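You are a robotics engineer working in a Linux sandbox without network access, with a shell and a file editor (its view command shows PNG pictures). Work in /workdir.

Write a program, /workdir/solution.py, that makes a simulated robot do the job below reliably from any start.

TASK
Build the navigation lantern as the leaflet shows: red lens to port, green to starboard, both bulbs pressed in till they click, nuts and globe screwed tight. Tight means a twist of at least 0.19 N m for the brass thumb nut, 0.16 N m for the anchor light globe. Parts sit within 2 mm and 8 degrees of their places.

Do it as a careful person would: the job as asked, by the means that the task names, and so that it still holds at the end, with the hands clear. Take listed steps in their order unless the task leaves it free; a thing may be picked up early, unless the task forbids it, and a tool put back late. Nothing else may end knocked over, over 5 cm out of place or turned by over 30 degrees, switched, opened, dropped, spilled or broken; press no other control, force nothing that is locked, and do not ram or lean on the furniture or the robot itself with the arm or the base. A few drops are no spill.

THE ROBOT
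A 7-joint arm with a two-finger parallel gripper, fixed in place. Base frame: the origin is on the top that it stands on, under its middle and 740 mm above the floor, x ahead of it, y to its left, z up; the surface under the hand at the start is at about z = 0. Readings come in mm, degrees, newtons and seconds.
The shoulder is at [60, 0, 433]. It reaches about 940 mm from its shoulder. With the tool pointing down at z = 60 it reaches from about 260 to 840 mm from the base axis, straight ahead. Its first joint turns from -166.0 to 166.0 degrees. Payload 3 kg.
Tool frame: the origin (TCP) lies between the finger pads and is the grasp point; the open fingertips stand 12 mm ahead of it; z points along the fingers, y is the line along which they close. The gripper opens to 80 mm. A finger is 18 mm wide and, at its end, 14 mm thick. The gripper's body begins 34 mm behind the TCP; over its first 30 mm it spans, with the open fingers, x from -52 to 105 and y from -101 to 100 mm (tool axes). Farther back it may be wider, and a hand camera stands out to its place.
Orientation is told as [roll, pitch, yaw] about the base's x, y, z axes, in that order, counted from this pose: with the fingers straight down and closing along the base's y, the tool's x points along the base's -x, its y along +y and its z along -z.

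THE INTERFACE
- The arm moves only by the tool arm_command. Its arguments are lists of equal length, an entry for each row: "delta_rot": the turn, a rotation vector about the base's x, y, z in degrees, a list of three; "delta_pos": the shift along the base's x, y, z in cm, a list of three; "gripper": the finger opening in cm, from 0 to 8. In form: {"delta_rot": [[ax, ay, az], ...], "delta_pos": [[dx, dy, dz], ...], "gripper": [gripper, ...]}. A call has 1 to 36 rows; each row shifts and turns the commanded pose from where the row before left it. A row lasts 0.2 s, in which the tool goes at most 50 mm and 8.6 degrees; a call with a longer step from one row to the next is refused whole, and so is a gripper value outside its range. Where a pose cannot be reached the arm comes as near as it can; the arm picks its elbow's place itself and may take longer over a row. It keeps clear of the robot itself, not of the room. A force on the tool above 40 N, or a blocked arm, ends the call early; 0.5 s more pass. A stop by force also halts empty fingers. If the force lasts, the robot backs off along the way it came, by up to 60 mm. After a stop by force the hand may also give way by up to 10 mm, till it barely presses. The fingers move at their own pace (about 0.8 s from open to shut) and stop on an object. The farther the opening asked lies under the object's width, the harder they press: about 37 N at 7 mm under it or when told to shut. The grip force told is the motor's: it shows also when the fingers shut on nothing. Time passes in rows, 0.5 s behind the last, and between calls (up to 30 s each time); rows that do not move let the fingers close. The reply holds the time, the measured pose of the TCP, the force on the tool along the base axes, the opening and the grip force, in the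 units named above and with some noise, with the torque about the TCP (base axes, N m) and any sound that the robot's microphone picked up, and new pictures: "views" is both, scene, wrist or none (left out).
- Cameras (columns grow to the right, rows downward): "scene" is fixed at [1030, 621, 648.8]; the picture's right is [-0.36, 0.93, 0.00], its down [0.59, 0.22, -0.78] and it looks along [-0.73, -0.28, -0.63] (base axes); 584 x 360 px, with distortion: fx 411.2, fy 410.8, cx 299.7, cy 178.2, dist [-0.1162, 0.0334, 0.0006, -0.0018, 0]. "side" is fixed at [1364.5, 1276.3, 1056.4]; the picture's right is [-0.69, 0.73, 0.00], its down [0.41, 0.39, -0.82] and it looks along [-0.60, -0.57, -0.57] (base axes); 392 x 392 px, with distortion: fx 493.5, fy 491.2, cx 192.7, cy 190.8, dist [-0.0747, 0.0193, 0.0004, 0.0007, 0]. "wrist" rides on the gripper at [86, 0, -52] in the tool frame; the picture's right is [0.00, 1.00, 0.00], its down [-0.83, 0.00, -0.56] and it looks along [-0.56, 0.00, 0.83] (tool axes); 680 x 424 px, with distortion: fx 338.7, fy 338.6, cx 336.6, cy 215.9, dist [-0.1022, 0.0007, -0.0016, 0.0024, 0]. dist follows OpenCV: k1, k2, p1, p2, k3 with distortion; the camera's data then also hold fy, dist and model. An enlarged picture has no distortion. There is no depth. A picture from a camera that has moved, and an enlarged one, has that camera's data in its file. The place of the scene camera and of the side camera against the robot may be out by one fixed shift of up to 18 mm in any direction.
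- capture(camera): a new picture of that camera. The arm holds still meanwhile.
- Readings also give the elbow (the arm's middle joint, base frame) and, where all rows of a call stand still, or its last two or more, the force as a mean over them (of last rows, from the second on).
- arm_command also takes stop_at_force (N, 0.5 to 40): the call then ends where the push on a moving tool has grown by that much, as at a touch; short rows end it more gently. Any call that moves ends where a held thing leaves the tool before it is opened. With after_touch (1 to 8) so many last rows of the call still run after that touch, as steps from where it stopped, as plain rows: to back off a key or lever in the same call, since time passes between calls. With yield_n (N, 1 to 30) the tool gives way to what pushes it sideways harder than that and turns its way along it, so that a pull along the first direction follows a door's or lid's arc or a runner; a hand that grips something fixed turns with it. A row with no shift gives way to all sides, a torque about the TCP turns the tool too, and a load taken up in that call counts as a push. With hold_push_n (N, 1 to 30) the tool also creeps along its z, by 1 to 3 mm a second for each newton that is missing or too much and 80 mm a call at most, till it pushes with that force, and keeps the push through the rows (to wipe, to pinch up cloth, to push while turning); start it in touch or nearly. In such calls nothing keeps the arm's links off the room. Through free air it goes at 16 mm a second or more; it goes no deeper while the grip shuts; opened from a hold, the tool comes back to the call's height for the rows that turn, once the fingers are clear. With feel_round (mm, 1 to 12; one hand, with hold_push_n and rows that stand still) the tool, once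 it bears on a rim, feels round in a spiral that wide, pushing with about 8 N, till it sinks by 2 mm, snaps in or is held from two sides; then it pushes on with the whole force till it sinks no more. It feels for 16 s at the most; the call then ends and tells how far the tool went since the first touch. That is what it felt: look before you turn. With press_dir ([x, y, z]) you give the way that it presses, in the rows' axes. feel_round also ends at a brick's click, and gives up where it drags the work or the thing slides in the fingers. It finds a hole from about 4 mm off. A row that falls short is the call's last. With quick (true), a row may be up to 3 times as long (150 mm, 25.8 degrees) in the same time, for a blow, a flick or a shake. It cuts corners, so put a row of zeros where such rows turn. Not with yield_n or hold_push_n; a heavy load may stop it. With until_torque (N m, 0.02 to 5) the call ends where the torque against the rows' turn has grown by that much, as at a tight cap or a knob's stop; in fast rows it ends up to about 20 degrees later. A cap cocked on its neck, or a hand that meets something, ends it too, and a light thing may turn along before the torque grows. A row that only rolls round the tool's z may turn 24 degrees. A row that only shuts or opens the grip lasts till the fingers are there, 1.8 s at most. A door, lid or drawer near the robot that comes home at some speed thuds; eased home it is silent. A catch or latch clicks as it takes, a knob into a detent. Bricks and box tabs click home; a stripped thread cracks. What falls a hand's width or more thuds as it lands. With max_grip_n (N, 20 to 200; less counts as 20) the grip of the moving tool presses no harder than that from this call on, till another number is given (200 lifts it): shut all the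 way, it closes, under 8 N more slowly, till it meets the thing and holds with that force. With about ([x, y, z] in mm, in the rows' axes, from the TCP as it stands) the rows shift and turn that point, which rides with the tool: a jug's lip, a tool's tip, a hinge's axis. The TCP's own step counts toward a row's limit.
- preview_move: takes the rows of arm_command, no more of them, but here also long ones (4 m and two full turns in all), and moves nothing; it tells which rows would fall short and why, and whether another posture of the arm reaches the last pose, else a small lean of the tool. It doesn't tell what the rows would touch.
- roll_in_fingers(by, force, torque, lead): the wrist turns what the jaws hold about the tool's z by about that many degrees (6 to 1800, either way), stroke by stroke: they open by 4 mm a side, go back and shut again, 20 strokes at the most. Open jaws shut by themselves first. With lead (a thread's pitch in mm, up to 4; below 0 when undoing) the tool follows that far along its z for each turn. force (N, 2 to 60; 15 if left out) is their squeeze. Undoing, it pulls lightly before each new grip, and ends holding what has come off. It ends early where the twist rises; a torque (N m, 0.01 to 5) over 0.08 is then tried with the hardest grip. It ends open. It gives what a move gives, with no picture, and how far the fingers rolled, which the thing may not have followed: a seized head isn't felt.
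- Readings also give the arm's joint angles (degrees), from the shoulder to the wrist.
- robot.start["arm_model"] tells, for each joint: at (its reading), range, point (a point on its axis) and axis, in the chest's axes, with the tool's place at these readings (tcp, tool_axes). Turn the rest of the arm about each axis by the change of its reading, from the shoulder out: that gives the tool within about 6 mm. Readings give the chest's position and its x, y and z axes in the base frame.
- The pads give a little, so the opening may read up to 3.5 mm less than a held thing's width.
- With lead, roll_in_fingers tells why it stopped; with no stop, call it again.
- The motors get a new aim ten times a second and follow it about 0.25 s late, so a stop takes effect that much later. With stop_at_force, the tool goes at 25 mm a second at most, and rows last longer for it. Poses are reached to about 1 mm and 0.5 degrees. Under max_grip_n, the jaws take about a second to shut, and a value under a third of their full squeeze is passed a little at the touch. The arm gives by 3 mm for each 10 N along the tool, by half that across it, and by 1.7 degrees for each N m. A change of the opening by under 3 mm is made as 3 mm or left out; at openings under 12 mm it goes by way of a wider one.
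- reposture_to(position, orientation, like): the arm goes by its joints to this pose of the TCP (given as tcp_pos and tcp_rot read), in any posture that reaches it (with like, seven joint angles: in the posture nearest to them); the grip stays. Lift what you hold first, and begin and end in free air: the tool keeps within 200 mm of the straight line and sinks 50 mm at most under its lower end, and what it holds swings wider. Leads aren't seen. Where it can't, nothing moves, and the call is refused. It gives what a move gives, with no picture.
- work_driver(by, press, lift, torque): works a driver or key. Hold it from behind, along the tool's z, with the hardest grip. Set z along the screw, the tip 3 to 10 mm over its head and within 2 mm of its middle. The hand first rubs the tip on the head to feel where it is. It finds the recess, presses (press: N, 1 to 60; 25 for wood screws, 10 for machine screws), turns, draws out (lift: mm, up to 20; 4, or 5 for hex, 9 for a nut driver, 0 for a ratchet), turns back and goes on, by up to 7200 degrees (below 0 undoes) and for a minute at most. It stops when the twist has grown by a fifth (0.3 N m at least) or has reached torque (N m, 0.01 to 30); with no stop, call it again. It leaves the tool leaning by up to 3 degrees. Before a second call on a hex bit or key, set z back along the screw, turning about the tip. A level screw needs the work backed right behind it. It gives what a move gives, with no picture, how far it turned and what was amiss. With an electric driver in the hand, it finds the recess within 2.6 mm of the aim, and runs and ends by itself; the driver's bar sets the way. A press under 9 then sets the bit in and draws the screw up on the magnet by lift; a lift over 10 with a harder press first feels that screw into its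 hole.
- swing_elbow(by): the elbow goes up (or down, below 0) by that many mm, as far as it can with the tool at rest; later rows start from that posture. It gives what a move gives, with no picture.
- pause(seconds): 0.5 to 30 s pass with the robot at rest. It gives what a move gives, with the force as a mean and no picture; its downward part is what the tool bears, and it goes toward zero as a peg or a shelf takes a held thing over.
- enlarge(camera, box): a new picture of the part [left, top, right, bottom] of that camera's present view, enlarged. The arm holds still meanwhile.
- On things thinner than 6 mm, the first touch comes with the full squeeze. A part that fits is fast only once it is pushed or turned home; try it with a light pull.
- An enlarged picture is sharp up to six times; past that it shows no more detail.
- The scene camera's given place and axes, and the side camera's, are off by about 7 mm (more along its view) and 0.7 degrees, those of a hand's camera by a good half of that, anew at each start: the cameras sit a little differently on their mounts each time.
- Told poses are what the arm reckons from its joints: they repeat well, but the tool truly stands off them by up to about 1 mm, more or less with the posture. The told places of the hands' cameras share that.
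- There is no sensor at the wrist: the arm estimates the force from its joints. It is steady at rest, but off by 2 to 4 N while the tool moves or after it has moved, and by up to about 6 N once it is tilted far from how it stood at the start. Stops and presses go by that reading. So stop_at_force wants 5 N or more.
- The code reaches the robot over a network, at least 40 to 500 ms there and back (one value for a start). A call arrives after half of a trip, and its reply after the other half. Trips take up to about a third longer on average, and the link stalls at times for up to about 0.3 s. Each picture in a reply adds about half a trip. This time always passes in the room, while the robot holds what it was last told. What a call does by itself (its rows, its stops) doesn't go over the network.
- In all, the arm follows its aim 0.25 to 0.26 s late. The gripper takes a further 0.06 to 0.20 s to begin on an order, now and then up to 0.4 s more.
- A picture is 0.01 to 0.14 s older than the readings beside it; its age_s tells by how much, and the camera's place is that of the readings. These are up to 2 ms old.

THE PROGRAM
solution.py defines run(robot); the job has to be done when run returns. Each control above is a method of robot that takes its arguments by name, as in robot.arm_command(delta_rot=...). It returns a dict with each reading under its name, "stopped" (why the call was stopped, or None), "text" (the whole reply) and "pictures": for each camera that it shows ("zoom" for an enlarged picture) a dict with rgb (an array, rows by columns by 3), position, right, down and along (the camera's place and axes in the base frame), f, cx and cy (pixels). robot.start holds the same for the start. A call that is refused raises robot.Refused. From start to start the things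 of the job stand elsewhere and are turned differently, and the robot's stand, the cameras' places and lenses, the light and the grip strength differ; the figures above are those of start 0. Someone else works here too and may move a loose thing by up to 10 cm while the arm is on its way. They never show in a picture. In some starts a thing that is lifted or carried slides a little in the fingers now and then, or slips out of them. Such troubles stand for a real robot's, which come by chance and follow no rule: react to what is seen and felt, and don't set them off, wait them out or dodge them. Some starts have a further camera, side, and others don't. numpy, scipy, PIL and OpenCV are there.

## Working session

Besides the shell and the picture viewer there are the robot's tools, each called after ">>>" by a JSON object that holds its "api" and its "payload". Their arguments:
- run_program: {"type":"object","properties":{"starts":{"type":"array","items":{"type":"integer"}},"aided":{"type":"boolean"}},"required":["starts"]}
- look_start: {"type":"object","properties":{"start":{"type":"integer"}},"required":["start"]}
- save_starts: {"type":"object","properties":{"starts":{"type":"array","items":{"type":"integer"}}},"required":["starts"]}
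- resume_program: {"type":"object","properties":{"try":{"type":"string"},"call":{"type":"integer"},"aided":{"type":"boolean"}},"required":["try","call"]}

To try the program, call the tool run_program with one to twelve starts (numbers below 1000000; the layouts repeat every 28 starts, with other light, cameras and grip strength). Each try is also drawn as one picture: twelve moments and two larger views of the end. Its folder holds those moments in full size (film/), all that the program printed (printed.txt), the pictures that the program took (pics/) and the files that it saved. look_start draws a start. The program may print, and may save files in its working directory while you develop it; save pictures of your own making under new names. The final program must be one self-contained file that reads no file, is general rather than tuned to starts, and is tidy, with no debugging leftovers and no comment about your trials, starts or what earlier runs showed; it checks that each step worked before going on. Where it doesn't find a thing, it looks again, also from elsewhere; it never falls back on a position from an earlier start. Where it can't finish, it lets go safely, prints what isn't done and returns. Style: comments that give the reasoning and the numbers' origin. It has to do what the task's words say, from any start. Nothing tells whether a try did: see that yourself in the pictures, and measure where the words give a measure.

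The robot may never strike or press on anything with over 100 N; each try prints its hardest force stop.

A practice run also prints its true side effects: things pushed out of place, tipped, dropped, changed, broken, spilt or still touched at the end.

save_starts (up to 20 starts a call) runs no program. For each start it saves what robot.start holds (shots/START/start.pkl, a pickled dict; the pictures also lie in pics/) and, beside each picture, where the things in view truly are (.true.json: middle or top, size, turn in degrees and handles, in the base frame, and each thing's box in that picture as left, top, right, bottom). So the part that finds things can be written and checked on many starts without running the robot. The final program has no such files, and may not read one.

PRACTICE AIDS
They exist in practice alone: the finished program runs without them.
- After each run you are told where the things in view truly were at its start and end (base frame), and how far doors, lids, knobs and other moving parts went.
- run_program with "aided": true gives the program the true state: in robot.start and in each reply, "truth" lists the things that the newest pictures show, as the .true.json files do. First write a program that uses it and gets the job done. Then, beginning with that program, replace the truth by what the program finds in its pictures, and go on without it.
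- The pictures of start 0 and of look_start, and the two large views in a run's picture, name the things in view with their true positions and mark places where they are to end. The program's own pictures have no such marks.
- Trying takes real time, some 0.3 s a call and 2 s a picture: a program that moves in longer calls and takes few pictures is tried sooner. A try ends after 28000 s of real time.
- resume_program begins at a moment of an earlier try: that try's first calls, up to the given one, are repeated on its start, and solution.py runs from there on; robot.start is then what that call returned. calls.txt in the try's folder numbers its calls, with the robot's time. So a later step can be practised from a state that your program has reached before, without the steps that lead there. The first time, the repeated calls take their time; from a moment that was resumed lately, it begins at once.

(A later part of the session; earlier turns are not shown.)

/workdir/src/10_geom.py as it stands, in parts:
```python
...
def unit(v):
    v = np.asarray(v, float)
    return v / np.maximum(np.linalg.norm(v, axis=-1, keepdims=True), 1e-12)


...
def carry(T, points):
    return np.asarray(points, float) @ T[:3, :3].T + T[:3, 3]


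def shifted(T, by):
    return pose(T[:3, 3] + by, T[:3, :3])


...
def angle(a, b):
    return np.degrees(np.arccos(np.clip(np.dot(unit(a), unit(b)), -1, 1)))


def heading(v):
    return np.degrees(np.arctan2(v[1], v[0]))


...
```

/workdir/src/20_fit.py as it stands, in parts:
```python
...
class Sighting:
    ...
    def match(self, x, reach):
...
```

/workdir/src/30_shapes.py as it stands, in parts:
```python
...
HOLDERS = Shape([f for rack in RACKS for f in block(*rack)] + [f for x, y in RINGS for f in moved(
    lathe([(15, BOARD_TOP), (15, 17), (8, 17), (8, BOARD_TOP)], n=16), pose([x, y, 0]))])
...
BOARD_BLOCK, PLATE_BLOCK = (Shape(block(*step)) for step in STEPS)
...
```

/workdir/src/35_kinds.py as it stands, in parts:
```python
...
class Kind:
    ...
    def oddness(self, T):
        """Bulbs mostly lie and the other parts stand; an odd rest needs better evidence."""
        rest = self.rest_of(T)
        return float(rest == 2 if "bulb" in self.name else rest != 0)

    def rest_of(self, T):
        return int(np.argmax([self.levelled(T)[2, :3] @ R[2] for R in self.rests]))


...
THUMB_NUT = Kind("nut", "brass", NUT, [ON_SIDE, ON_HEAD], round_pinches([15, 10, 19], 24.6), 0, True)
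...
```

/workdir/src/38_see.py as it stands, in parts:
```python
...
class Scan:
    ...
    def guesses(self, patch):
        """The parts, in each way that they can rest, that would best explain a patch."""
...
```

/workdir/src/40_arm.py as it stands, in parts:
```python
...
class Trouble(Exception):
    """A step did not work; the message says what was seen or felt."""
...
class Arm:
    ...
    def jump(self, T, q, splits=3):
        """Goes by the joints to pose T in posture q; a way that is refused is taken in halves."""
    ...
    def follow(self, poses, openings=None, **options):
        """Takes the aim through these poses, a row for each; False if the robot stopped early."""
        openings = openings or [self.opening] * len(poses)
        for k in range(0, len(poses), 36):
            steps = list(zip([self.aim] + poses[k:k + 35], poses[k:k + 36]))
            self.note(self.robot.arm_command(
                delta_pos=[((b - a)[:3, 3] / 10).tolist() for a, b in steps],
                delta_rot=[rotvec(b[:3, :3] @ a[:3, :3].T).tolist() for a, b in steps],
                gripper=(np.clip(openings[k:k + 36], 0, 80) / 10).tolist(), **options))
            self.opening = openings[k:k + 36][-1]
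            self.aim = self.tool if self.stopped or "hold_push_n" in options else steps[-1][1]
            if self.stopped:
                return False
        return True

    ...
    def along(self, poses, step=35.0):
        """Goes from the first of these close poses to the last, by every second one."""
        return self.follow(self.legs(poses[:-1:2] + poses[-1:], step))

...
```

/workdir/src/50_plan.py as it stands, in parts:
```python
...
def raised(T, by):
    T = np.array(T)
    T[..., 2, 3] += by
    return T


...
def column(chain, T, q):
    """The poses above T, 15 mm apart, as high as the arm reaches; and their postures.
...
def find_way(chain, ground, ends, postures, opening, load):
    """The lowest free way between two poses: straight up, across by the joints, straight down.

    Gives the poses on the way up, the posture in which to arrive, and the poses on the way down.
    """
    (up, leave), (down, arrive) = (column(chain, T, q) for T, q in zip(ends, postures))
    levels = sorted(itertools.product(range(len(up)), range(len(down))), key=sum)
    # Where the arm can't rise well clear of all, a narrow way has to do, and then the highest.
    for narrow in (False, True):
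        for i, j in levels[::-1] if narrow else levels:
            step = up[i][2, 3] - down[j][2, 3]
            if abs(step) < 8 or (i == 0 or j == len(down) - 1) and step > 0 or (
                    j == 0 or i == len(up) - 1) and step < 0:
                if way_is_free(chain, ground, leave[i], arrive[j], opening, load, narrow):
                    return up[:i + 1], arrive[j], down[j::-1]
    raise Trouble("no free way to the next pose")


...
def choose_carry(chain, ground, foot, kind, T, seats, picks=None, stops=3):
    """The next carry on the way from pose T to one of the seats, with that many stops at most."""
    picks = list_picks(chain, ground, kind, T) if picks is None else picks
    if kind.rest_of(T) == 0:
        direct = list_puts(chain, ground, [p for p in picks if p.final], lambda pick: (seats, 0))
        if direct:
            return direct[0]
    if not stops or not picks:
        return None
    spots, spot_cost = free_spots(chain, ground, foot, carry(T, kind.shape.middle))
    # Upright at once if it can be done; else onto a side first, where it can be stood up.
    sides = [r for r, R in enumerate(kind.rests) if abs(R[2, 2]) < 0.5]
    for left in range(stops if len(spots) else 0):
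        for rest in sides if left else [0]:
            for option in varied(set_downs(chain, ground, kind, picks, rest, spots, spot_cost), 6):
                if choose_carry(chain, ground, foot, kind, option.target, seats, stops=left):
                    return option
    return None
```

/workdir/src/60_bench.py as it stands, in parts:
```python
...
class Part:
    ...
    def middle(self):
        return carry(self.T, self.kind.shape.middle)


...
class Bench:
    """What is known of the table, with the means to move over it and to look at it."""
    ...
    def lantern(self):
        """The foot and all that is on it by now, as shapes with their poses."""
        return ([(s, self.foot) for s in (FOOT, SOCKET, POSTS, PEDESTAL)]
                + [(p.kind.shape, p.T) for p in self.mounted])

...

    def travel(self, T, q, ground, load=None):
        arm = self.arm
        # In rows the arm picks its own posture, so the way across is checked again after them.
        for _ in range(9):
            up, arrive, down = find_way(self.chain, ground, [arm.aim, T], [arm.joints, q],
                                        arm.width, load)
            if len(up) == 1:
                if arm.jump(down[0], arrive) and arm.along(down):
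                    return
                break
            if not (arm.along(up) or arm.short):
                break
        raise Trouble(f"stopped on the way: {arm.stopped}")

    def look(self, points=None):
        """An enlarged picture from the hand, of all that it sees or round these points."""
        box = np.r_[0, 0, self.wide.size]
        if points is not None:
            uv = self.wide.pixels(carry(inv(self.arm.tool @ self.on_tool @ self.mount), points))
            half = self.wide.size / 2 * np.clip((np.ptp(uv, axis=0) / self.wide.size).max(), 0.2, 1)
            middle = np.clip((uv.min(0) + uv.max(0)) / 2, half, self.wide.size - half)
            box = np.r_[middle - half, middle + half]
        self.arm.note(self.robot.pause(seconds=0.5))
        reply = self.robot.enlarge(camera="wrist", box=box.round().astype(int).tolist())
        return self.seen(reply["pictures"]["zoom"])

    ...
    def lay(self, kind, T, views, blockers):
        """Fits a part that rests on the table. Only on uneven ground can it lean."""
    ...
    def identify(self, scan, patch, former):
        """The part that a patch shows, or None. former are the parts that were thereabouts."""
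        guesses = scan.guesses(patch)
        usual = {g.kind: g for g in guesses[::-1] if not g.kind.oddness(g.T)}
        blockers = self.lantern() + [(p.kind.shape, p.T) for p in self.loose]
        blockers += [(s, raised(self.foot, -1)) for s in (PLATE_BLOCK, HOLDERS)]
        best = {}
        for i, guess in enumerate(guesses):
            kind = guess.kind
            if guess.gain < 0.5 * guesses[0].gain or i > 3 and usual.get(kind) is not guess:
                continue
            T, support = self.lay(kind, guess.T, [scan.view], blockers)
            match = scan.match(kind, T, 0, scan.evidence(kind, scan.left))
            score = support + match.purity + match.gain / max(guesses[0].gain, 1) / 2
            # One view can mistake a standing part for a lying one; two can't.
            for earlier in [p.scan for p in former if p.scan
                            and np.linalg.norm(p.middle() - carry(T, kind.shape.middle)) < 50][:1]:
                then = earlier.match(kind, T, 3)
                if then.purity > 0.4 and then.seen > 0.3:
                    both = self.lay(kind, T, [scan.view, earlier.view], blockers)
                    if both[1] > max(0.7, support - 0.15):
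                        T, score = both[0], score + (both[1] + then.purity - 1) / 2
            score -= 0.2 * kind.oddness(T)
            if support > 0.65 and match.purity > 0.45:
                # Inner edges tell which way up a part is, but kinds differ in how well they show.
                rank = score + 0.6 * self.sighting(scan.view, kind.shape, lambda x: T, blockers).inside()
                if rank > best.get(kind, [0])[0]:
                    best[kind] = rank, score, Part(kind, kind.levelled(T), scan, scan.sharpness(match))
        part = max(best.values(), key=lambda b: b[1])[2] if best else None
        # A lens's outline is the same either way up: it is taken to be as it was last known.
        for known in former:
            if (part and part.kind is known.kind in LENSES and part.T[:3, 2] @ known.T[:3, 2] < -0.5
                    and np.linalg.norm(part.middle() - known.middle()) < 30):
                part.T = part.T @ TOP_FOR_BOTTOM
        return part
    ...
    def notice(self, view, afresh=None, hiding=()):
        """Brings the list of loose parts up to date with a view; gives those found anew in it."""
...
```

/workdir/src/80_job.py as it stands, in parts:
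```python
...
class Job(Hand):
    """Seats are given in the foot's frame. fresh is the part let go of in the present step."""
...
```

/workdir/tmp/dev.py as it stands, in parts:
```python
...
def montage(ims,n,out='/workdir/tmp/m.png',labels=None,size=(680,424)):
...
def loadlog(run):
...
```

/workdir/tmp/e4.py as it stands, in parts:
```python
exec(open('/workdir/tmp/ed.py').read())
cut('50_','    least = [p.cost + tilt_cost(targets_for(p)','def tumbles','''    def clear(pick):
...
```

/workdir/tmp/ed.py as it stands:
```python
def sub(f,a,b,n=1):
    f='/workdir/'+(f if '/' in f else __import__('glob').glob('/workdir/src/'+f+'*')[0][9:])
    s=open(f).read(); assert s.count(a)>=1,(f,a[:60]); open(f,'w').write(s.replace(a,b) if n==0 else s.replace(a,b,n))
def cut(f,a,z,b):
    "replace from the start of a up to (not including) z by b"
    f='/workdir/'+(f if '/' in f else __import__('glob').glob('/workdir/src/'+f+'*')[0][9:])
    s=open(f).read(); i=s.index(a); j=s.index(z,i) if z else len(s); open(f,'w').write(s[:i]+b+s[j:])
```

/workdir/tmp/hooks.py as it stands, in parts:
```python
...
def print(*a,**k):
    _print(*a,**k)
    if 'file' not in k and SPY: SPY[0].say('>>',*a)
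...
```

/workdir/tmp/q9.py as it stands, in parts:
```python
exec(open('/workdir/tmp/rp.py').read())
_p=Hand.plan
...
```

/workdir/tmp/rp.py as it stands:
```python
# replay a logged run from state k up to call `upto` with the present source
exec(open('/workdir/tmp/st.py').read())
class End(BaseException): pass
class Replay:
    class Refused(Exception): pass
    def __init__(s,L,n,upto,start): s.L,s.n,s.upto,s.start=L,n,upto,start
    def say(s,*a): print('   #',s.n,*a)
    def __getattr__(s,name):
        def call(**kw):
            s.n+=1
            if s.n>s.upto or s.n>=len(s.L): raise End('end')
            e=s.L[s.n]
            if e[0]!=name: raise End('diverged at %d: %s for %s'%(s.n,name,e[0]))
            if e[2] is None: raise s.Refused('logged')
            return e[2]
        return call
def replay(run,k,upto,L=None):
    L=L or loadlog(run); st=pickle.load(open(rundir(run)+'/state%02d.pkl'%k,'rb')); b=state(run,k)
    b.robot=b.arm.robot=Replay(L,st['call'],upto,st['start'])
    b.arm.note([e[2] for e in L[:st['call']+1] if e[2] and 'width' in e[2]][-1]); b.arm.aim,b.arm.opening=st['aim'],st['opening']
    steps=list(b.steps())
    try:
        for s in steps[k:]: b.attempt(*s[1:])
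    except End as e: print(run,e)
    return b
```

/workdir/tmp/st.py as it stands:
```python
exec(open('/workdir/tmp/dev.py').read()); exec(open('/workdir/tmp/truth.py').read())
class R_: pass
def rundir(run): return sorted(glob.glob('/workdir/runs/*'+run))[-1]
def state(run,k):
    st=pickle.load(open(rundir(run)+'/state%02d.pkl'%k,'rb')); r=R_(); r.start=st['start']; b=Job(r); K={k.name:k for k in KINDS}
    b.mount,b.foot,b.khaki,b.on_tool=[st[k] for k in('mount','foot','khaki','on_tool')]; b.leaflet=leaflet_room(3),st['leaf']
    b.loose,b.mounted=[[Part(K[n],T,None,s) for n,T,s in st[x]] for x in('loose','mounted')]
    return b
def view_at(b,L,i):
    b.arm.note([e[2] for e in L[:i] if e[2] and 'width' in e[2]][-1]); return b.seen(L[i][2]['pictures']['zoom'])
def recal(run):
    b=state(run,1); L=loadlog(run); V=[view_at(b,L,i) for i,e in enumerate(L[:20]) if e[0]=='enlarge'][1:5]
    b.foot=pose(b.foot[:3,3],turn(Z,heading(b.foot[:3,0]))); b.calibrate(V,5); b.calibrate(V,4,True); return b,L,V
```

```bash
cd /workdir; sed -n '/gap 5.28/,$p' runs/032_start3/trace.txt | sed -E 's/ M\[[^]]*\]//; s/mean force.*//; s/the commanded pose.*//; s/arm_command/cmd/' | cut -c1-290 | head -24
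cat > tmp/q8.py <<'E'
exec(open('/workdir/tmp/rp.py').read())
_f=find_way
def find_way(chain,ground,ends,postures,opening,load):
    try: return _f(chain,ground,ends,postures,opening,load)
    except Trouble:
        global A; A=(chain,ground,ends,postures,opening,load); raise End('noway')
b=replay('032_start3',9,680); print(b.robot.n)
chain,ground,ends,postures,opening,load=A
(up, leave), (down, arrive) = (column(chain, T, q) for T, q in zip(ends, postures))
print(len(up),len(down),postures,chain.low,chain.high)
for T,q in list(zip(up,leave))[::4]: print('up',T[:3,3].round(),round(angle(T[:3,2],-Z)),q.round())
for T,q in list(zip(down,arrive))[::4]: print('dn',T[:3,3].round(),round(angle(T[:3,2],-Z)),q.round())
E
python tmp/q8.py
```

```text
   # gap 5.28 sup 0.89
559 cmd {n: 1,d: [0.0,0.0,0.0],r: [0.0,0.0,0.0],g: 34.0} -> t935 p[298.3,-152.4,143.1] r[3.7,3.3,15.0] F[-0.8,-1.3,-0.7] w33.5 g0.0  
560 cmd {n: 6,d: [0.4,0.3,-29.7],r: [-2.7,-4.2,-0.0],g: 34.0,stop_at_force: 8} -> t937 p[298.3,-152.3,112.8] r[0.0,0.0,14.9] F[0.3,-0.8,0.5] w33.5 g0.0  
561 cmd {n: 8,d: [0.0,0.0,0.0],r: [0.0,-0.0,125.0],g: 0.0,max_grip_n: 20} -> t940 p[298.2,-152.6,112.8] r[0.0,0.2,139.8] F[-2.2,-0.8,6.0] w24.2 g16.0  
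562 cmd {n: 13,d: [0.0,0.0,-0.7],r: [-0.0,0.0,-255.4],g: 0.0} -> t944 p[298.5,-152.2,111.9] r[-0.1,0.1,-115.8] F[-3.1,-1.3,0.0] w23.9 g14.9  
563 cmd {n: 1,d: [0.0,0.0,0.0],r: [0.0,0.0,0.0],g: 34.0} -> t945 p[299.0,-152.4,112.0] r[-0.1,0.1,-115.6] F[-0.7,-1.1,-0.1] w33.8 g0.0  
564 cmd {n: 12,d: [0.0,0.0,0.7],r: [0.0,-0.0,217.4],g: 0.0,max_grip_n: 20} -> t949 p[298.2,-152.4,112.5] r[0.0,0.0,102.1] F[-4.0,-0.5,-0.1] w24.5 g16.0  
565 cmd {n: 13,d: [0.0,0.0,-0.7],r: [-0.0,0.0,-255.4],g: 0.0} -> t953 p[297.5,-152.9,111.8] r[0.1,-0.1,-154.1] F[-5.1,-5.2,-0.6] w23.9 g15.4  
566 cmd {n: 1,d: [0.0,0.0,0.0],r: [0.0,0.0,0.0],g: 34.0} -> t954 p[297.5,-152.9,111.8] r[0.1,-0.1,-153.9] F[-0.3,-2.4,-1.4] w33.8 g0.0  
567 cmd {n: 13,d: [0.0,0.0,0.7],r: [0.0,-0.0,245.0],g: 0.0,max_grip_n: 20} -> t959 p[298.4,-152.5,112.7] r[0.2,0.0,91.6] F[-4.9,-0.3,2.3] w24.2 g16.7  
568 cmd {n: 13,d: [0.0,0.0,-0.7],r: [-0.0,0.0,-255.4],g: 0.0} -> t962 p[298.6,-152.5,111.6] r[0.0,0.2,-163.7] F[-0.3,-1.6,-0.6] w23.9 g15.2  
569 cmd {n: 1,d: [0.0,0.0,0.0],r: [0.0,0.0,0.0],g: 34.0} -> t964 p[298.6,-152.5,111.6] r[0.0,0.2,-163.7] F[-0.2,-1.3,-0.5] w33.8 g0.1  
570 cmd {n: 14,d: [0.0,0.0,0.7],r: [0.0,-0.0,254.0],g: 0.0,max_grip_n: 20} -> t968 p[298.3,-152.6,112.9] r[0.2,0.1,90.3] F[0.2,-1.5,0.1] w24.5 g16.1  
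571 cmd {n: 13,d: [0.0,0.0,-0.7],r: [-0.0,0.0,-255.4],g: 0.0} -> t972 p[298.6,-152.5,111.6] r[0.0,0.0,-165.2] F[1.0,-0.9,1.3] w24.5 g15.9  
572 cmd {n: 1,d: [0.0,0.0,0.0],r: [0.0,0.0,0.0],g: 34.0} -> t973 p[298.6,-152.5,111.5] r[0.0,-0.1,-165.2] F[0.7,-1.1,0.5] w34.7 g0.0  
573 cmd {n: 14,d: [0.0,0.0,0.7],r: [0.0,-0.0,257.3],g: 0.0,max_grip_n: 20} -> t978 p[298.2,-153.1,113.0] r[0.0,0.1,92.4] F[-2.0,-0.9,5.5] w23.9 g16.5  
574 cmd {n: 13,d: [0.0,0.0,-0.7],r: [-0.0,0.0,-255.4],g: 0.0} -> t981 p[298.7,-152.3,112.2] r[0.0,0.1,-163.2] F[0.4,-1.7,0.3] w23.9 g16.5  
575 cmd {n: 1,d: [0.0,0.0,0.0],r: [0.0,0.0,0.0],g: 34.0} -> t982 p[298.7,-152.3,112.1] r[0.0,0.1,-163.2] F[0.2,-1.2,-0.4] w33.8 g0.1  
576 cmd {n: 14,d: [0.0,0.0,0.7],r: [0.0,-0.0,257.8],g: 0.0,max_grip_n: 20} -> t987 p[298.3,-152.7,112.7] r[0.0,0.0,94.6] F[2.0,-0.7,-0.7] w24.5 g16.2  
577 cmd {n: 13,d: [0.0,0.0,-0.7],r: [-0.0,0.0,-255.4],g: 0.0} -> t991 p[298.6,-152.3,111.9] r[0.0,-0.1,-160.8] F[0.6,-1.4,0.4] w24.5 g16.0  
578 cmd {n: 1,d: [0.0,0.0,0.0],r: [0.0,0.0,0.0],g: 34.0} -> t992 p[298.5,-152.3,111.9] r[0.0,-0.1,-160.9] F[-0.4,-1.3,0.5] w34.4 g0.0  
   # >> Trouble: no free way to the next pose
   # >> Trouble: no free way to the next pose
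   # >> Trouble: no free way to the next pose
032_start3 noway
578
1 31 [array([-40.3,  19.3,  20.8, 166.7,  55.5,  -8.2,  85.1]), array([-32.65,   6.54,   0.  , 171.54,  -0.01,   6.93,  42.35])] [-164.  -99. -164.    6. -164.  -33. -209.] [164.  99. 164. 174. 164. 179. 119.]
up [ 299. -152.  112.] 0 [-40.  19.  21. 167.  56.  -8.  85.]
dn [ 298. -153.  143.] 5 [-33.   7.   0. 172.  -0.   7.  42.]
dn [ 298. -153.  203.] 10 [-33.  -9.   0. 171.  -0.  29.  42.]
dn [ 298. -153.  263.] 10 [-33. -23.   0. 170.   0.  44.  42.]
dn [ 298. -153.  323.] 5 [-33. -37.   0. 170.   0.  53.  42.]
dn [ 298. -153.  383.] 5 [-33. -44.   0. 164.   0.  65.  42.]
dn [ 298. -153.  443.] 5 [-33. -47.   0. 157.   0.  75.  42.]
dn [ 298. -153.  503.] 5 [-33. -48.   0. 149.   0.  84.  42.]
dn [ 298. -153.  563.] 5 [-33. -47.   0. 139.   0.  93.  42.]
```

```bash
cd /workdir; cat > tmp/e5.py <<'E'
exec(open('/workdir/tmp/ed.py').read())
sub('50_','''    raise Trouble("no free way to the next pose")
''','''    return None
''')
cut('60_','    def travel','    def look(','''    def travel(self, T, q, ground, load=None):
        """Goes to pose T in posture q over all that is on the table, with a load's points."""
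        arm = self.arm
        # In rows the arm picks its own posture, so the way across is checked again after them.
        for _ in range(9):
            way = find_way(self.chain, ground, [arm.aim, T], [arm.joints, q], arm.width, load)
            if way and len(way[0]) == 1:
                if arm.jump(way[2][0], way[1]) and arm.along(way[2]):
                    return
                break
            # With no way from here, the arm's own choice of posture may yet take the hand higher;
            # once over the lantern, it also makes for the middle of its reach.
            out = (arm.aim[:3, 3] - self.chain.points[0]) * (1, 1, 0)
            aside = unit(out) * np.clip(500 - np.linalg.norm(out), -20, 20) * (arm.aim[2, 3] > 200)
            if not (arm.along(way[0] if way else [arm.aim, shifted(arm.aim, 30 * Z + aside)])
                    or arm.short):
                break
        raise Trouble(f"stopped on the way: {arm.stopped or 'none is free'}")

''')
E
python tmp/e5.py
f() { sed -E 's/ M\[[^]]*\]//; s/mean force.*//; s/the commanded pose.*//; s/arm_command/cmd/' ; }
sed -n '/DONE 7/,/DONE 8/p' runs/032_start3/trace.txt | f | grep -E "^   #|left the tool" | grep -v "# foot" | cut -c1-200 | head -50; echo;  grep -E "^   #|left the tool" runs/032_start16/trace.txt | f| grep -B8 -A22 -m1 "Trouble: stopped on the way" | cut -c1-200
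```

```text
   # DONE 7 put the deck on t692 real 1155
   # STATE 8 call 425
   # notice 2.0s ['nut r0 [210.2,-471.6,16.2] s1.4', 'nut r0 [164.0,-505.6,16.3] s1.0', 'nut r0 [180.1,-377.5,16.0] s1.9'] gone ['nut', 'nut', 'nut']
   # plan 0.3s nut cost 0.2 final True w25 o37 T0 tilt 0>0 to [377.1,-205.2,95.7] r0
   # notice 0.9s ['nut r0 [179.3,-376.9,17.4] s6.4'] gone ['nut']
   # >> Trouble: the fingers did not shut on the nut
   # notice 2.8s ['globe r0 [276.7,-521.4,36.1] s1.6', 'nut r0 [210.1,-471.6,16.1] s2.0', 'nut r0 [164.0,-505.7,16.0] s2.0'] gone ['globe', 'nut', 'nut', 'nut']
   # plan 0.2s nut cost 0.2 final True w25 o37 T0 tilt 0>0 to [377.1,-205.2,95.7] r0
   # notice 0.8s ['nut r0 [210.0,-471.8,17.7] s6.4'] gone ['nut']
447 cmd {n: 4,d: [0.0,0.0,60.0],r: [0.0,0.0,0.0],g: 0.0} -> t734 p[210.1,-471.5,84.0] r[0.2,0.0,104.9] F[0.8,-1.6,-1.2] w0.0 g20.9 stopped in row 4: the held thing left the tool; 
   # >> Trouble: stopped on the way up: stopped in row 4: the held thing left the tool; 
   # notice 1.3s ['nut r0 [209.1,-471.7,16.2] s1.5', 'nut r0 [163.7,-505.2,16.3] s1.7', 'nut r0 [183.2,-325.7,16.5] s0.8'] gone ['nut']
   # plan 0.2s nut cost 0.2 final True w25 o37 T0 tilt 0>0 to [377.1,-205.2,95.7] r0
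   # notice 1.4s ['nut r0 [163.1,-504.7,17.6] s6.9', 'nut r0 [208.6,-471.8,16.9] s3.7'] gone ['nut', 'nut']
460 cmd {n: 4,d: [0.0,0.0,60.0],r: [0.0,0.0,0.0],g: 0.0} -> t757 p[162.8,-504.9,83.3] r[-0.2,-0.1,-29.9] F[0.0,0.0,-2.0] w0.0 g20.4 stopped in row 4: the held thing left the tool; 
   # >> Trouble: stopped on the way up: stopped in row 4: the held thing left the tool; 
   # notice 1.1s ['nut r0 [209.3,-471.9,16.2] s1.9', 'nut r0 [163.6,-504.9,16.1] s2.0'] gone ['nut']
   # plan 0.2s nut cost 0.2 final True w25 o37 T0 tilt 0>0 to [377.1,-205.2,95.7] r0
   # notice 1.0s ['nut r0 [209.3,-472.4,17.7] s6.4'] gone ['nut']
   # inhand nut 0.94/155 [ 0.4  0.   0.4 -0.2 -0.6  0.2] w 23.9 
   # inhand nut 0.94/154 [ 0.4  0.   0.4  0.1 -0.5  0.1] w 23.9 
   # lower nut True off [0.9,-0.1,7.4] calls 3
   # inhand nut 0.98/152 [ 0.7  0.1  0.5 -0.1 -0.7  0.8] w 23.6 
   # put_in nut height 7.5 calls 8
   # gap 6.46 sup 0.89
   # gap 0.65 sup 0.91
   # DONE 8 put the bow nut on t885 real 1545

   # gap 0.93 sup 0.97
   # DONE 8 put the bow nut on t736 real 1361
   # STATE 9 call 462
   # notice 1.3s ['nut r0 [202.8,-66.3,16.0] s1.5', 'nut r0 [293.4,-56.2,16.2] s2.0'] gone ['nut', 'nut']
   # plan 1.0s nut cost 1.7 final False w25 o37 T0 tilt 15>15 to [364.6,-102.7,8.9] r0
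   # notice 0.8s ['nut r0 [293.5,-55.7,17.8] s5.8'] gone ['nut']
   # inhand nut 0.71/178 [ 0.1  0.   0.5 -0.1  0.  -0.3] w 24.3 SLID
476 reposture_to {position: [364.6,-102.7,86.5],orientation: [-0.0,15.0,-35.0]} -> t760 p[331.0,-86.7,83.5] r[-1.7,15.6,-17.5] F[1.0,-1.2,0.9] w2.6 g0.0 the held thing left the tool; 
   # >> Trouble: stopped on the way: the held thing left the tool; 
   # notice 1.3s ['nut r0 [203.6,-65.7,15.9] s2.3'] gone ['nut']
   # plan 0.9s nut cost 3.1 final False w25 o37 T0 tilt 22>22 to [357.6,-123.9,8.9] r0
   # notice 0.8s ['nut r0 [203.7,-65.8,17.0] s6.1'] gone ['nut']
   # inhand nut 0.92/158 [-0.2 -0.   0.3  0.  -0.3 -0.2] w 24.0 
   # inhand nut 0.91/159 [-0.3 -0.   0.3 -0.  -0.3 -0.4] w 24.0 
   # notice 0.7s ['nut r0 [357.2,-124.5,16.4] s1.9', 'nut r0 [309.7,-117.0,15.7] s1.7'] gone ['nut']
   # plan 0.2s nut cost 0.2 final True w25 o37 T0 tilt 0>0 to [527.5,105.9,95.7] r0
   # notice 1.1s ['nut r0 [357.0,-123.9,17.5] s7.7'] gone ['nut']
   # inhand nut 0.90/183 [ 0.1 -0.   0.3  0.  -0.9 -0.3] w 24.3 
   # inhand nut 0.88/184 [ 0.2  0.   0.3  0.  -0.7 -0.9] w 24.3 
   # foot [ 0.54  0.13  0.05 -0.   -0.    0.12]
   # lower nut True off [0.9,0.3,6.3] calls 7
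   # inhand nut 0.95/155 [ 0.2  0.   0.2  0.3 -0.6 -1. ] w 24.0 
   # put_in nut height 6.3 calls 12
   # foot [ 0.79  0.21 -0.06 -0.01 -0.    0.08]
   # gap 5.34 sup 0.90
   # foot [ 0.79  0.08 -0.03  0.05  0.02  0.06]
   # gap 0.81 sup 0.89
   # DONE 9 put the port nut on t914 real 1749
   # STATE 10 call 563
   # notice 0.6s ['nut r2 [306.4,-115.8,16.5] s1.9'] gone ['nut']
   # plan 1.6s nut cost 14.3 final False w25 o37 T0 tilt 30>60 to [558.0,328.7,21.2] r1
```

```bash
cd /workdir; f() { sed -E 's/ M\[[^]]*\]//; s/mean force.*//; s/the commanded pose.*//; s/arm_command/cmd/' ; }
sed -n '/DONE 9/,/DONE 10/p' runs/032_start16/trace.txt | f | grep -E "^   #|left the tool" | grep -vE "# foot|inhand.*[^D]$" | cut -c1-170 | head -60; ls runs/032_start16/o05[6-9]* runs/032_start16/o06[0-6]* | xargs -n1 basename | tr '\n' ' '
```

```text
   # DONE 9 put the port nut on t914 real 1749
   # STATE 10 call 563
   # notice 0.6s ['nut r2 [306.4,-115.8,16.5] s1.9'] gone ['nut']
   # plan 1.6s nut cost 14.3 final False w25 o37 T0 tilt 30>60 to [558.0,328.7,21.2] r1
   # notice 0.7s ['nut r2 [305.9,-116.6,15.9] s6.0'] gone ['nut']
   # notice 0.2s ['nut r1 [557.4,320.7,21.0] s2.3'] gone ['nut']
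   # plan 0.4s nut cost 9.5 final False w25 o37 T0 tilt 30>60 to [597.1,343.3,8.9] r0
   # notice 0.7s ['nut r0 [559.4,320.6,17.0] s5.8'] gone ['nut']
   # plan 0.3s nut cost 0.2 final True w25 o37 T0 tilt 0>0 to [453.1,31.3,95.7] r0
   # notice 0.8s ['nut r1 [558.5,321.2,21.7] s6.4'] gone ['nut']
   # plan 0.5s nut cost 9.5 final False w25 o37 T0 tilt 30>60 to [597.1,357.4,8.9] r0
   # notice 0.7s ['nut r0 [559.3,320.3,16.8] s5.8'] gone ['nut']
   # plan 0.2s nut cost 0.2 final True w25 o37 T0 tilt 0>0 to [453.1,31.3,95.7] r0
   # notice 0.9s ['nut r1 [558.5,321.7,21.4] s6.5'] gone ['nut']
   # plan 0.5s nut cost 8.5 final False w25 o37 T0 tilt 30>60 to [597.1,357.4,8.9] r0
   # >> Trouble: the nut is no longer as it was seen
   # notice 0.7s ['nut r1 [558.6,321.9,21.1] s1.7'] gone ['nut']
   # plan 0.4s nut cost 9.5 final False w25 o37 T0 tilt 30>60 to [597.1,357.4,8.9] r0
   # notice 0.7s ['nut r0 [559.4,320.3,16.8] s5.9'] gone ['nut']
   # plan 0.2s nut cost 0.2 final True w25 o37 T0 tilt 0>0 to [453.1,31.3,95.7] r0
   # notice 0.9s ['nut r1 [558.0,321.8,21.1] s7.3'] gone ['nut']
   # plan 0.4s nut cost 9.5 final False w25 o37 T0 tilt 30>60 to [597.1,357.4,8.9] r0
   # notice 0.9s ['nut r0 [559.5,320.3,16.9] s5.9'] gone ['nut']
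   # plan 0.3s nut cost 0.2 final True w25 o37 T0 tilt 0>0 to [453.1,31.3,95.7] r0
   # notice 0.6s ['nut r1 [558.0,321.0,21.4] s6.3'] gone ['nut']
   # plan 0.4s nut cost 9.5 final False w25 o37 T0 tilt 30>60 to [597.1,343.3,8.9] r0
   # >> Trouble: the nut is no longer as it was seen
   # notice 0.8s ['nut r1 [558.7,321.2,21.3] s1.7'] gone ['nut']
   # plan 0.4s nut cost 9.5 final False w25 o37 T0 tilt 30>60 to [597.1,357.4,8.9] r0
   # notice 0.7s ['nut r0 [559.5,320.0,16.8] s5.9'] gone ['nut']
   # plan 0.3s nut cost 0.2 final True w25 o37 T0 tilt 0>0 to [453.1,31.3,95.7] r0
   # notice 0.9s ['nut r1 [558.7,321.5,22.0] s6.6'] gone ['nut']
   # plan 0.4s nut cost 9.5 final False w25 o37 T0 tilt 30>60 to [597.1,357.4,8.9] r0
   # notice 0.7s ['nut r1 [559.4,315.7,22.0] s5.4'] gone ['nut']
   # plan 0.4s nut cost 9.8 final False w25 o37 T0 tilt 30>60 to [597.1,357.4,8.9] r0
   # notice 0.8s ['nut r1 [558.3,320.1,21.5] s5.2'] gone ['nut']
   # plan 0.5s nut cost 9.5 final False w25 o37 T0 tilt 30>60 to [597.1,343.3,8.9] r0
   # >> Trouble: the nut is no longer as it was seen
   # notice 0.7s ['nut r1 [558.5,320.6,21.2] s2.3'] gone ['nut']
   # plan 0.5s nut cost 8.5 final False w25 o37 T0 tilt 30>60 to [597.1,357.4,8.9] r0
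   # notice 0.7s ['nut r1 [562.1,319.1,21.0] s5.0'] gone ['nut']
   # plan 0.5s nut cost 9.1 final False w25 o37 T0 tilt 53>38 to [710.6,187.9,8.9] r0
   # notice 0.6s ['nut r1 [558.2,321.3,20.8] s5.0'] gone ['nut']
   # plan 0.5s nut cost 9.5 final False w25 o37 T0 tilt 30>60 to [597.1,357.4,8.9] r0
   # notice 0.8s ['nut r0 [559.4,320.3,16.8] s5.9'] gone ['nut']
   # plan 0.3s nut cost 0.2 final True w25 o37 T0 tilt 0>0 to [453.1,31.3,95.7] r0
   # notice 0.9s ['nut r1 [559.7,321.2,21.0] s6.3'] gone ['nut']
   # plan 0.5s nut cost 10.5 final False w25 o37 T0 tilt 30>60 to [597.1,357.4,8.9] r0
   # >> Trouble: the nut is no longer as it was seen
   # notice 0.7s ['nut r1 [559.5,321.3,21.1] s1.7'] gone ['nut']
   # plan 0.4s nut cost 10.5 final False w25 o37 T0 tilt 30>60 to [597.1,357.4,8.9] r0
   # notice 0.9s ['nut r1 [558.9,321.4,21.7] s4.3'] gone ['nut']
   # inhand nut 0.71/387 [ 1.3 -0.1 -0.5 -0.1  1.  -1.3] w 23.7 SLID
   # inhand nut 0.68/389 [ 0.2 -0.  -0.1 -0.2  0.2  0.2] w 23.7 SLID
   # notice 0.4s ['nut r0 [597.9,357.5,16.3] s2.3'] gone ['nut']
   # plan 0.3s nut cost 0.3 final True w25 o37 T0 tilt 0>0 to [453.1,31.3,95.7] r0
   # notice 0.8s ['nut r0 [597.9,356.9,17.7] s7.7'] gone ['nut']
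   # lower nut True off [0.5,0.3,6.4] calls 7
   # put_in nut height 6.4 calls 12
   # gap 5.67 sup 0.92
o0563_gap.jpg o0568_notice701.jpg o0571_notice133.jpg o0577_hand.jpg o0584_hand.jpg o0592_notice133.jpg o0595_notice879.jpg o0599_notice775.jpg o0603_notice879.jpg o0607_notice775.jpg o0611_notice813.jpg o0614_notice133.jpg o0618_notice879.jpg o0622_notice133.jpg o0626_notice996.jpg o0630_notice296.jpg o0633_notice740.jpg o0637_notice879.jpg o0641_notice740.jpg o0645_notice590.jpg o0649_notice653.jpg o0652_notice133.jpg o0657_notice879.jpg o0662_notice133.jpg o0666_notice879.jpg 
```

```bash
cd /workdir; python - <<'E'
exec(open('/workdir/tmp/st.py').read())
d='/workdir/runs/032_start16/'
ims=[cv2.imread(glob.glob(d+'o%04d*'%n)[0])[60:364,120:560] for n in (592,595,599,637,641,645)]
montage(ims,3,size=(440,304),labels=[592,595,599,637,641,645])
E
sed -n '/^def lay\|    def guesses/,$p' src/38_see.py | head -90
```

```text
    def guesses(self, patch):
        """The parts, in each way that they can rest, that would best explain a patch."""
        rows, columns = np.nonzero(patch)
        ray = np.r_[columns.mean() + self.CORNER[0], rows.mean() + self.CORNER[1], self.LEVEL] - self.eye
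        slide = int(max(np.ptp(rows), np.ptp(columns)) / 3) + 12
        found = []
        for kind in KINDS:
            if self.colours[kind.colours[0]][patch].sum() < max(50, 0.15 * len(rows)):
                continue
            evidence = self.evidence(kind, self.left)
            for rest in range(len(kind.rests)):
                height = carry(kind.resting(rest, 0, 0, BOARD_TOP, 0), kind.shape.middle)[2]
                x, y, _ = self.eye + ray * (height - self.eye[2]) / ray[2]
                round_ = kind.turned and abs(kind.rests[rest][2, 2]) > 0.5
                ring = [self.match(kind, self.foot @ kind.resting(rest, x, y, level_at(x, y), yaw),
                                   slide, evidence) for yaw in range(0, 360, 360 if round_ else 12)]
                found += [m for i, m in enumerate(ring)
                          if m.gain >= max(ring[i - 1].gain, ring[(i + 1) % len(ring)].gain)]
        return sorted((m for m in found if m.purity > 0.4 and m.seen > 0.35), key=lambda m: -m.gain)
```

View /workdir/tmp/m.png

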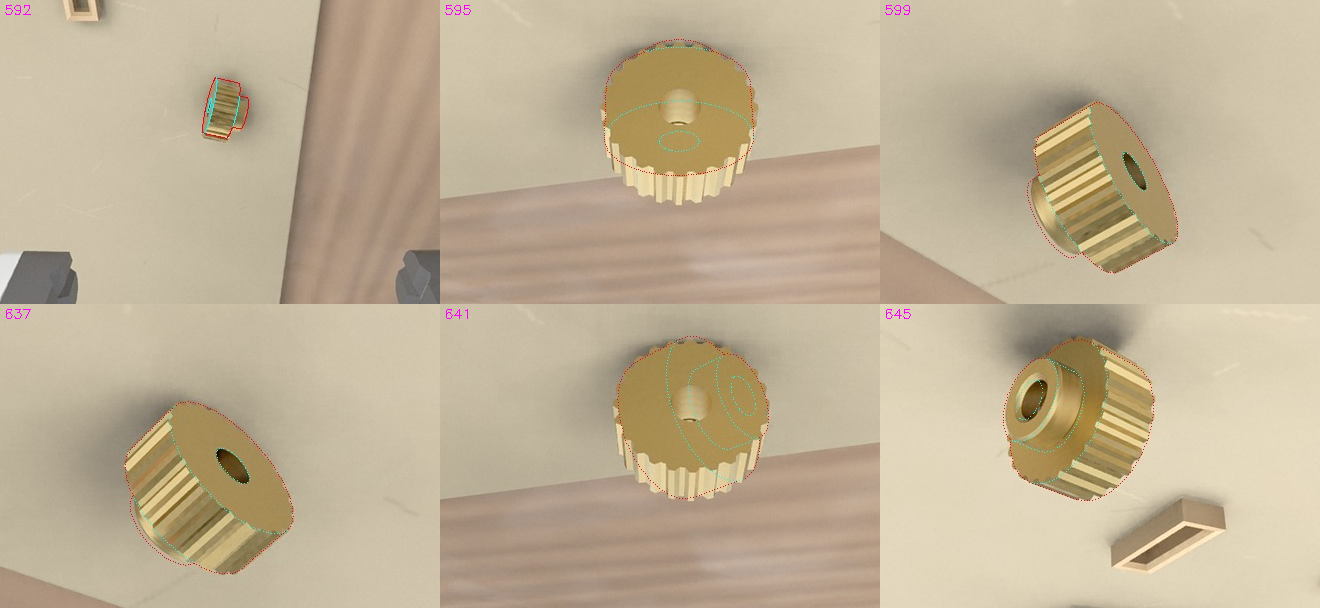

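```bash
cd /workdir; sed -n '64,178p' src/38_see.py
```

```text
def disc(radius):
    return cv2.getStructuringElement(cv2.MORPH_ELLIPSE, (2 * radius + 1,) * 2)


def grown(mask, by):
    return cv2.dilate(np.uint8(mask), disc(by))


# gain is the area explained less the area contradicted, purity the same as a share, and seen the
# share of the silhouette that is in sight.
Match = namedtuple("Match", "gain purity seen kind T")


class Scan:
    """A view laid flat over the table, a pixel to the millimetre, and sorted by colour.

    hiding are the shapes, with their poses, behind which nothing can be told. khaki is the board's
    colour, for a view that shows too little of it.
    """

    CORNER, SIZE, LEVEL = np.array([-380, -480]), (1040, 620), 25.0

    def __init__(self, view, foot, hiding, khaki=None):
        self.view, self.foot, self.eye = view, foot, carry(inv(foot), view.camera[:3, 3])
        y, x = np.indices(self.SIZE, np.float32) + self.CORNER[::-1, None, None]
        q = carry(inv(view.camera) @ foot, np.dstack([x, y, np.full(self.SIZE, self.LEVEL)]))
        uv = view.pixels(q)

        def behind(*things):
            return view.sample(uv, grown(np.max([view.mask(*t) for t in things], 0), 3)) > 0

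        # Farther off, or at a flatter angle, a lens's wall is under two pixels thick.
        far = np.linalg.norm(q, axis=2) > min(520, 2.2 * (self.eye[2] - self.LEVEL))
        self.open = view.within(uv, 4) & (q[..., 2] > 20) & ~far & ~behind(*hiding)
        self.open[[0, -1]] = self.open[:, [0, -1]] = False
        self.left = self.open.copy()  # what no known part explains yet
        colour = np.log(view.sample(uv) + 4)
        board = self.open & (level_at(x, y) == BOARD_TOP)
        self.khaki = np.median(colour[board], 0) if board.sum() > 8000 or khaki is None else khaki
        r, light, b = np.float32(colour - self.khaki).transpose(2, 0, 1)
        warm, cool = r - light, b - light
        # Against the board, shadows keep their hue, wood is 0.15 warmer, and grey is 0.3 bluer.
        red, green = ramp(warm, 0.35, 0.55), ramp(warm, -0.18, -0.32) * ramp(cool, 0.1, 0)
        grey = (1 - red) * (1 - green)
        black = ramp(light, -0.7, -1.0) * ramp(b - r, -0.02, 0.08) * grey
        pale = np.maximum(ramp(b - r, 0.08, 0.18), ramp(light, 0.15, 0.3)) * (grey - black)
        # A bulb's yellow dots look like the board: close them.
        pale = np.minimum(cv2.morphologyEx(pale, cv2.MORPH_CLOSE, disc(3)), grey - black)
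        brass = ramp(cool, -0.18, -0.3) * ramp(abs(warm - 0.1), 0.25, 0.18) * ramp(light, 0, -0.2)
        self.colours = dict(red=red, green=green, black=black, pale=pale, brass=brass)
        labels, plate = behind((LABELS, foot)), behind((PLATE_BLOCK, foot))
        self.blind = dict(red=labels, green=labels, pale=plate, brass=behind((HOLDERS, foot)))

    def flat(self, points):
        """Where points in the foot's frame fall in the scan."""
        ray = points - self.eye
        stretch = (self.LEVEL - self.eye[2]) / np.minimum(ray[..., 2:], -20)
        return self.eye[:2] + ray[..., :2] * stretch - self.CORNER

    def stencil(self, shape, T, border=7):
        """The silhouette of a shape at pose T, and its corner in the scan."""
        uv = self.flat(carry(inv(self.foot) @ T, shape.triangles))
        corner = np.floor(uv.min((0, 1))).astype(int) - border
        out = np.zeros((np.ceil(uv.max((0, 1))).astype(int) + border + 1 - corner)[::-1], np.uint8)
        a, b = uv[:, 1] - uv[:, 0], uv[:, 2] - uv[:, 0]
        for triangle in np.int32((uv[a[:, 0] * b[:, 1] > a[:, 1] * b[:, 0]] - corner) * 8):
            cv2.fillConvexPoly(out, triangle, 1, shift=3)
        return out, corner

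    def window(self, corner, shape):
        """The index of a rectangle of the scan; beyond the scan its border repeats."""
        return np.ix_(*((corner[1 - i] + np.arange(shape[i])).clip(0, self.SIZE[i] - 1)
                        for i in (0, 1)))

    def evidence(self, kind, within):
        """Where this kind's colours could be seen, and where they are."""
        told = np.float32(within & ~self.blind.get(kind.colours[0], np.False_))
        return told, np.float32(sum(self.colours[c] for c in kind.colours)) * told

    def match(self, kind, T, slide=0, evidence=None):
        """Slides a part's silhouette to where it covers most of its colour and little else."""
        inside, corner = self.stencil(kind.shape, T)
        band = grown(inside, 6) - grown(inside, 2)
        told, own = (m[self.window(corner - slide, np.add(inside.shape, 2 * slide))]
                     for m in evidence or self.evidence(kind, self.open))
        seen, hit, spill = (cv2.matchTemplate(m, np.float32(k), cv2.TM_CCORR)
                            for m, k in ((told, inside), (own, inside), (own, band)))
        gain = 2 * hit - seen - spill
        at = np.unravel_index(gain.argmax(), gain.shape)
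        shrink = (self.eye[2] - carry(T, kind.shape.middle)[2]) / (self.eye[2] - self.LEVEL)
        return Match(gain[at], hit[at] / (seen[at] + spill[at] + 1), seen[at] / inside.sum(), kind,
                     shifted(T, self.foot[:3, :2] @ np.subtract(at[::-1], slide) * shrink))

    def sharpness(self, match):
        """Pixels to the millimetre on a matched part, less by the share that is hidden."""
        middle = carry(inv(self.view.camera) @ match.T, match.kind.shape.middle)
        return match.seen * self.view.f[0] / np.linalg.norm(middle)

    def explain(self, kind, T):
        inside, corner = self.stencil(kind.shape, T)
        self.left[self.window(corner, inside.shape)] &= grown(inside, 3) == 0

    def patches(self):
        """The largest coloured patch that is left and could be a part, again and again."""
        some = sum(m * ~self.blind.get(c, np.False_) for c, m in self.colours.items())
        for _ in range(20):
            _, labels, stats, _ = cv2.connectedComponentsWithStats(
                np.uint8(cv2.GaussianBlur(some * self.left, (0, 0), 1.2) > 0.55))
            area = stats[:, cv2.CC_STAT_AREA]
            # From a nut's third to the deck with a neighbour; the background is larger.
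            area = np.where((area > 130) & (area < 25000), area, 0)
            if not area.any():
                return
            yield labels == area.argmax()
```

```bash
cd /workdir; cat > tmp/e6.py <<'E'
exec(open('/workdir/tmp/ed.py').read())
cut('60_','''        usual = {g.kind''','''            T, support = self.lay(kind, guess.T''','''        usual = {g.kind: g for g in guesses[::-1] if not g.kind.oddness(g.T)}
        # Tried are the best guesses, each kind in its usual rest, and what was there before.
        tries = [(g.kind, g.T) for i, g in enumerate(guesses)
                 if g.gain > 0.5 * guesses[0].gain and (i < 4 or usual.get(g.kind) is g)]
        tries += [(p.kind, p.T) for p in former for g in guesses[:1]
                  if np.linalg.norm(p.middle() - carry(g.T, g.kind.shape.middle)) < 15]
        blockers = self.lantern() + [(p.kind.shape, p.T) for p in self.loose]
        blockers += [(s, raised(self.foot, -1)) for s in (PLATE_BLOCK, HOLDERS)]
        best = {}
        for kind, guess in tries:
''')
sub('60_','self.lay(kind, guess.T, [scan.view], blockers)','self.lay(kind, guess, [scan.view], blockers)')
E
python tmp/e6.py
cat > tmp/q10.py <<'E'
exec(open('/workdir/tmp/st.py').read())
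s=open('/workdir/src/60_bench.py').read().replace("                if rank > best.get","                print('     ',kind.name,kind.rest_of(T),round(heading(T[:3,2])),'sup %.2f pur %.2f score %.2f rank %.2f'%(support,match.purity,score,rank))\n                if rank > best.get")
exec(s); Job.identify=Bench.identify
L=loadlog('032_start16'); b=state('032_start16',10); b.loose=[p for p in b.loose if p.kind is not THUMB_NUT]
for n in (592,595,599,603,637,641,645,649):
    old=[p for p in b.loose if p.kind is THUMB_NUT]
    print(n,[(p.kind.name,p.kind.rest_of(p.T),round(heading(p.T[:3,2])),p.middle().round(1)) for p in b.notice(view_at(b,L,n),old[0] if old else None)])
E
python tmp/q10.py
```

```text
      nut 1 -60 sup 0.69 pur 0.68 score 1.58 rank 2.09
592 [('nut', 1, -60, array([557.4, 320.7,  21. ]))]
      nut 1 73 sup 0.71 pur 0.86 score 1.85 rank 1.89
      nut 1 171 sup 0.71 pur 0.85 score 1.83 rank 1.91
      nut 0 -70 sup 0.70 pur 0.85 score 2.01 rank 2.14
      nut 1 -60 sup 0.93 pur 0.81 score 2.25 rank 2.74
595 [('nut', 1, -60, array([559.1, 321.3,  22.2]))]
      nut 1 -60 sup 0.88 pur 0.74 score 2.23 rank 2.79
      nut 1 -60 sup 0.88 pur 0.74 score 2.23 rank 2.79
599 [('nut', 1, -60, array([558.5, 321.2,  21.7]))]
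      nut 1 73 sup 0.74 pur 0.84 score 1.85 rank 1.89
      nut 1 171 sup 0.71 pur 0.83 score 1.81 rank 1.89
      nut 0 -118 sup 0.67 pur 0.85 score 1.99 rank 2.13
      nut 1 -60 sup 0.93 pur 0.80 score 2.28 rank 2.76
603 [('nut', 1, -60, array([559. , 321.1,  22.1]))]
      nut 1 -61 sup 0.88 pur 0.76 score 2.26 rank 2.80
      nut 1 -61 sup 0.87 pur 0.76 score 2.26 rank 2.79
637 [('nut', 1, -61, array([558.7, 321.5,  22. ]))]
      nut 1 71 sup 0.74 pur 0.82 score 1.80 rank 1.89
      nut 1 170 sup 0.73 pur 0.82 score 1.99 rank 2.08
      nut 1 -60 sup 0.83 pur 0.78 score 2.13 rank 2.59
641 [('nut', 1, -60, array([559.1, 320.8,  22.1]))]
      nut 1 -59 sup 0.85 pur 0.79 score 2.26 rank 2.72
      nut 1 120 sup 0.85 pur 0.80 score 2.27 rank 2.70
      nut 1 -59 sup 0.86 pur 0.79 score 2.27 rank 2.74
645 [('nut', 1, -59, array([558.3, 320.1,  21.5]))]
      nut 1 -59 sup 0.93 pur 0.78 score 2.34 rank 2.89
      nut 1 139 sup 0.66 pur 0.77 score 1.65 rank 1.86
      nut 1 -59 sup 0.94 pur 0.78 score 2.35 rank 2.91
649 [('nut', 1, -59, array([558.5, 320.6,  21.2]))]
```

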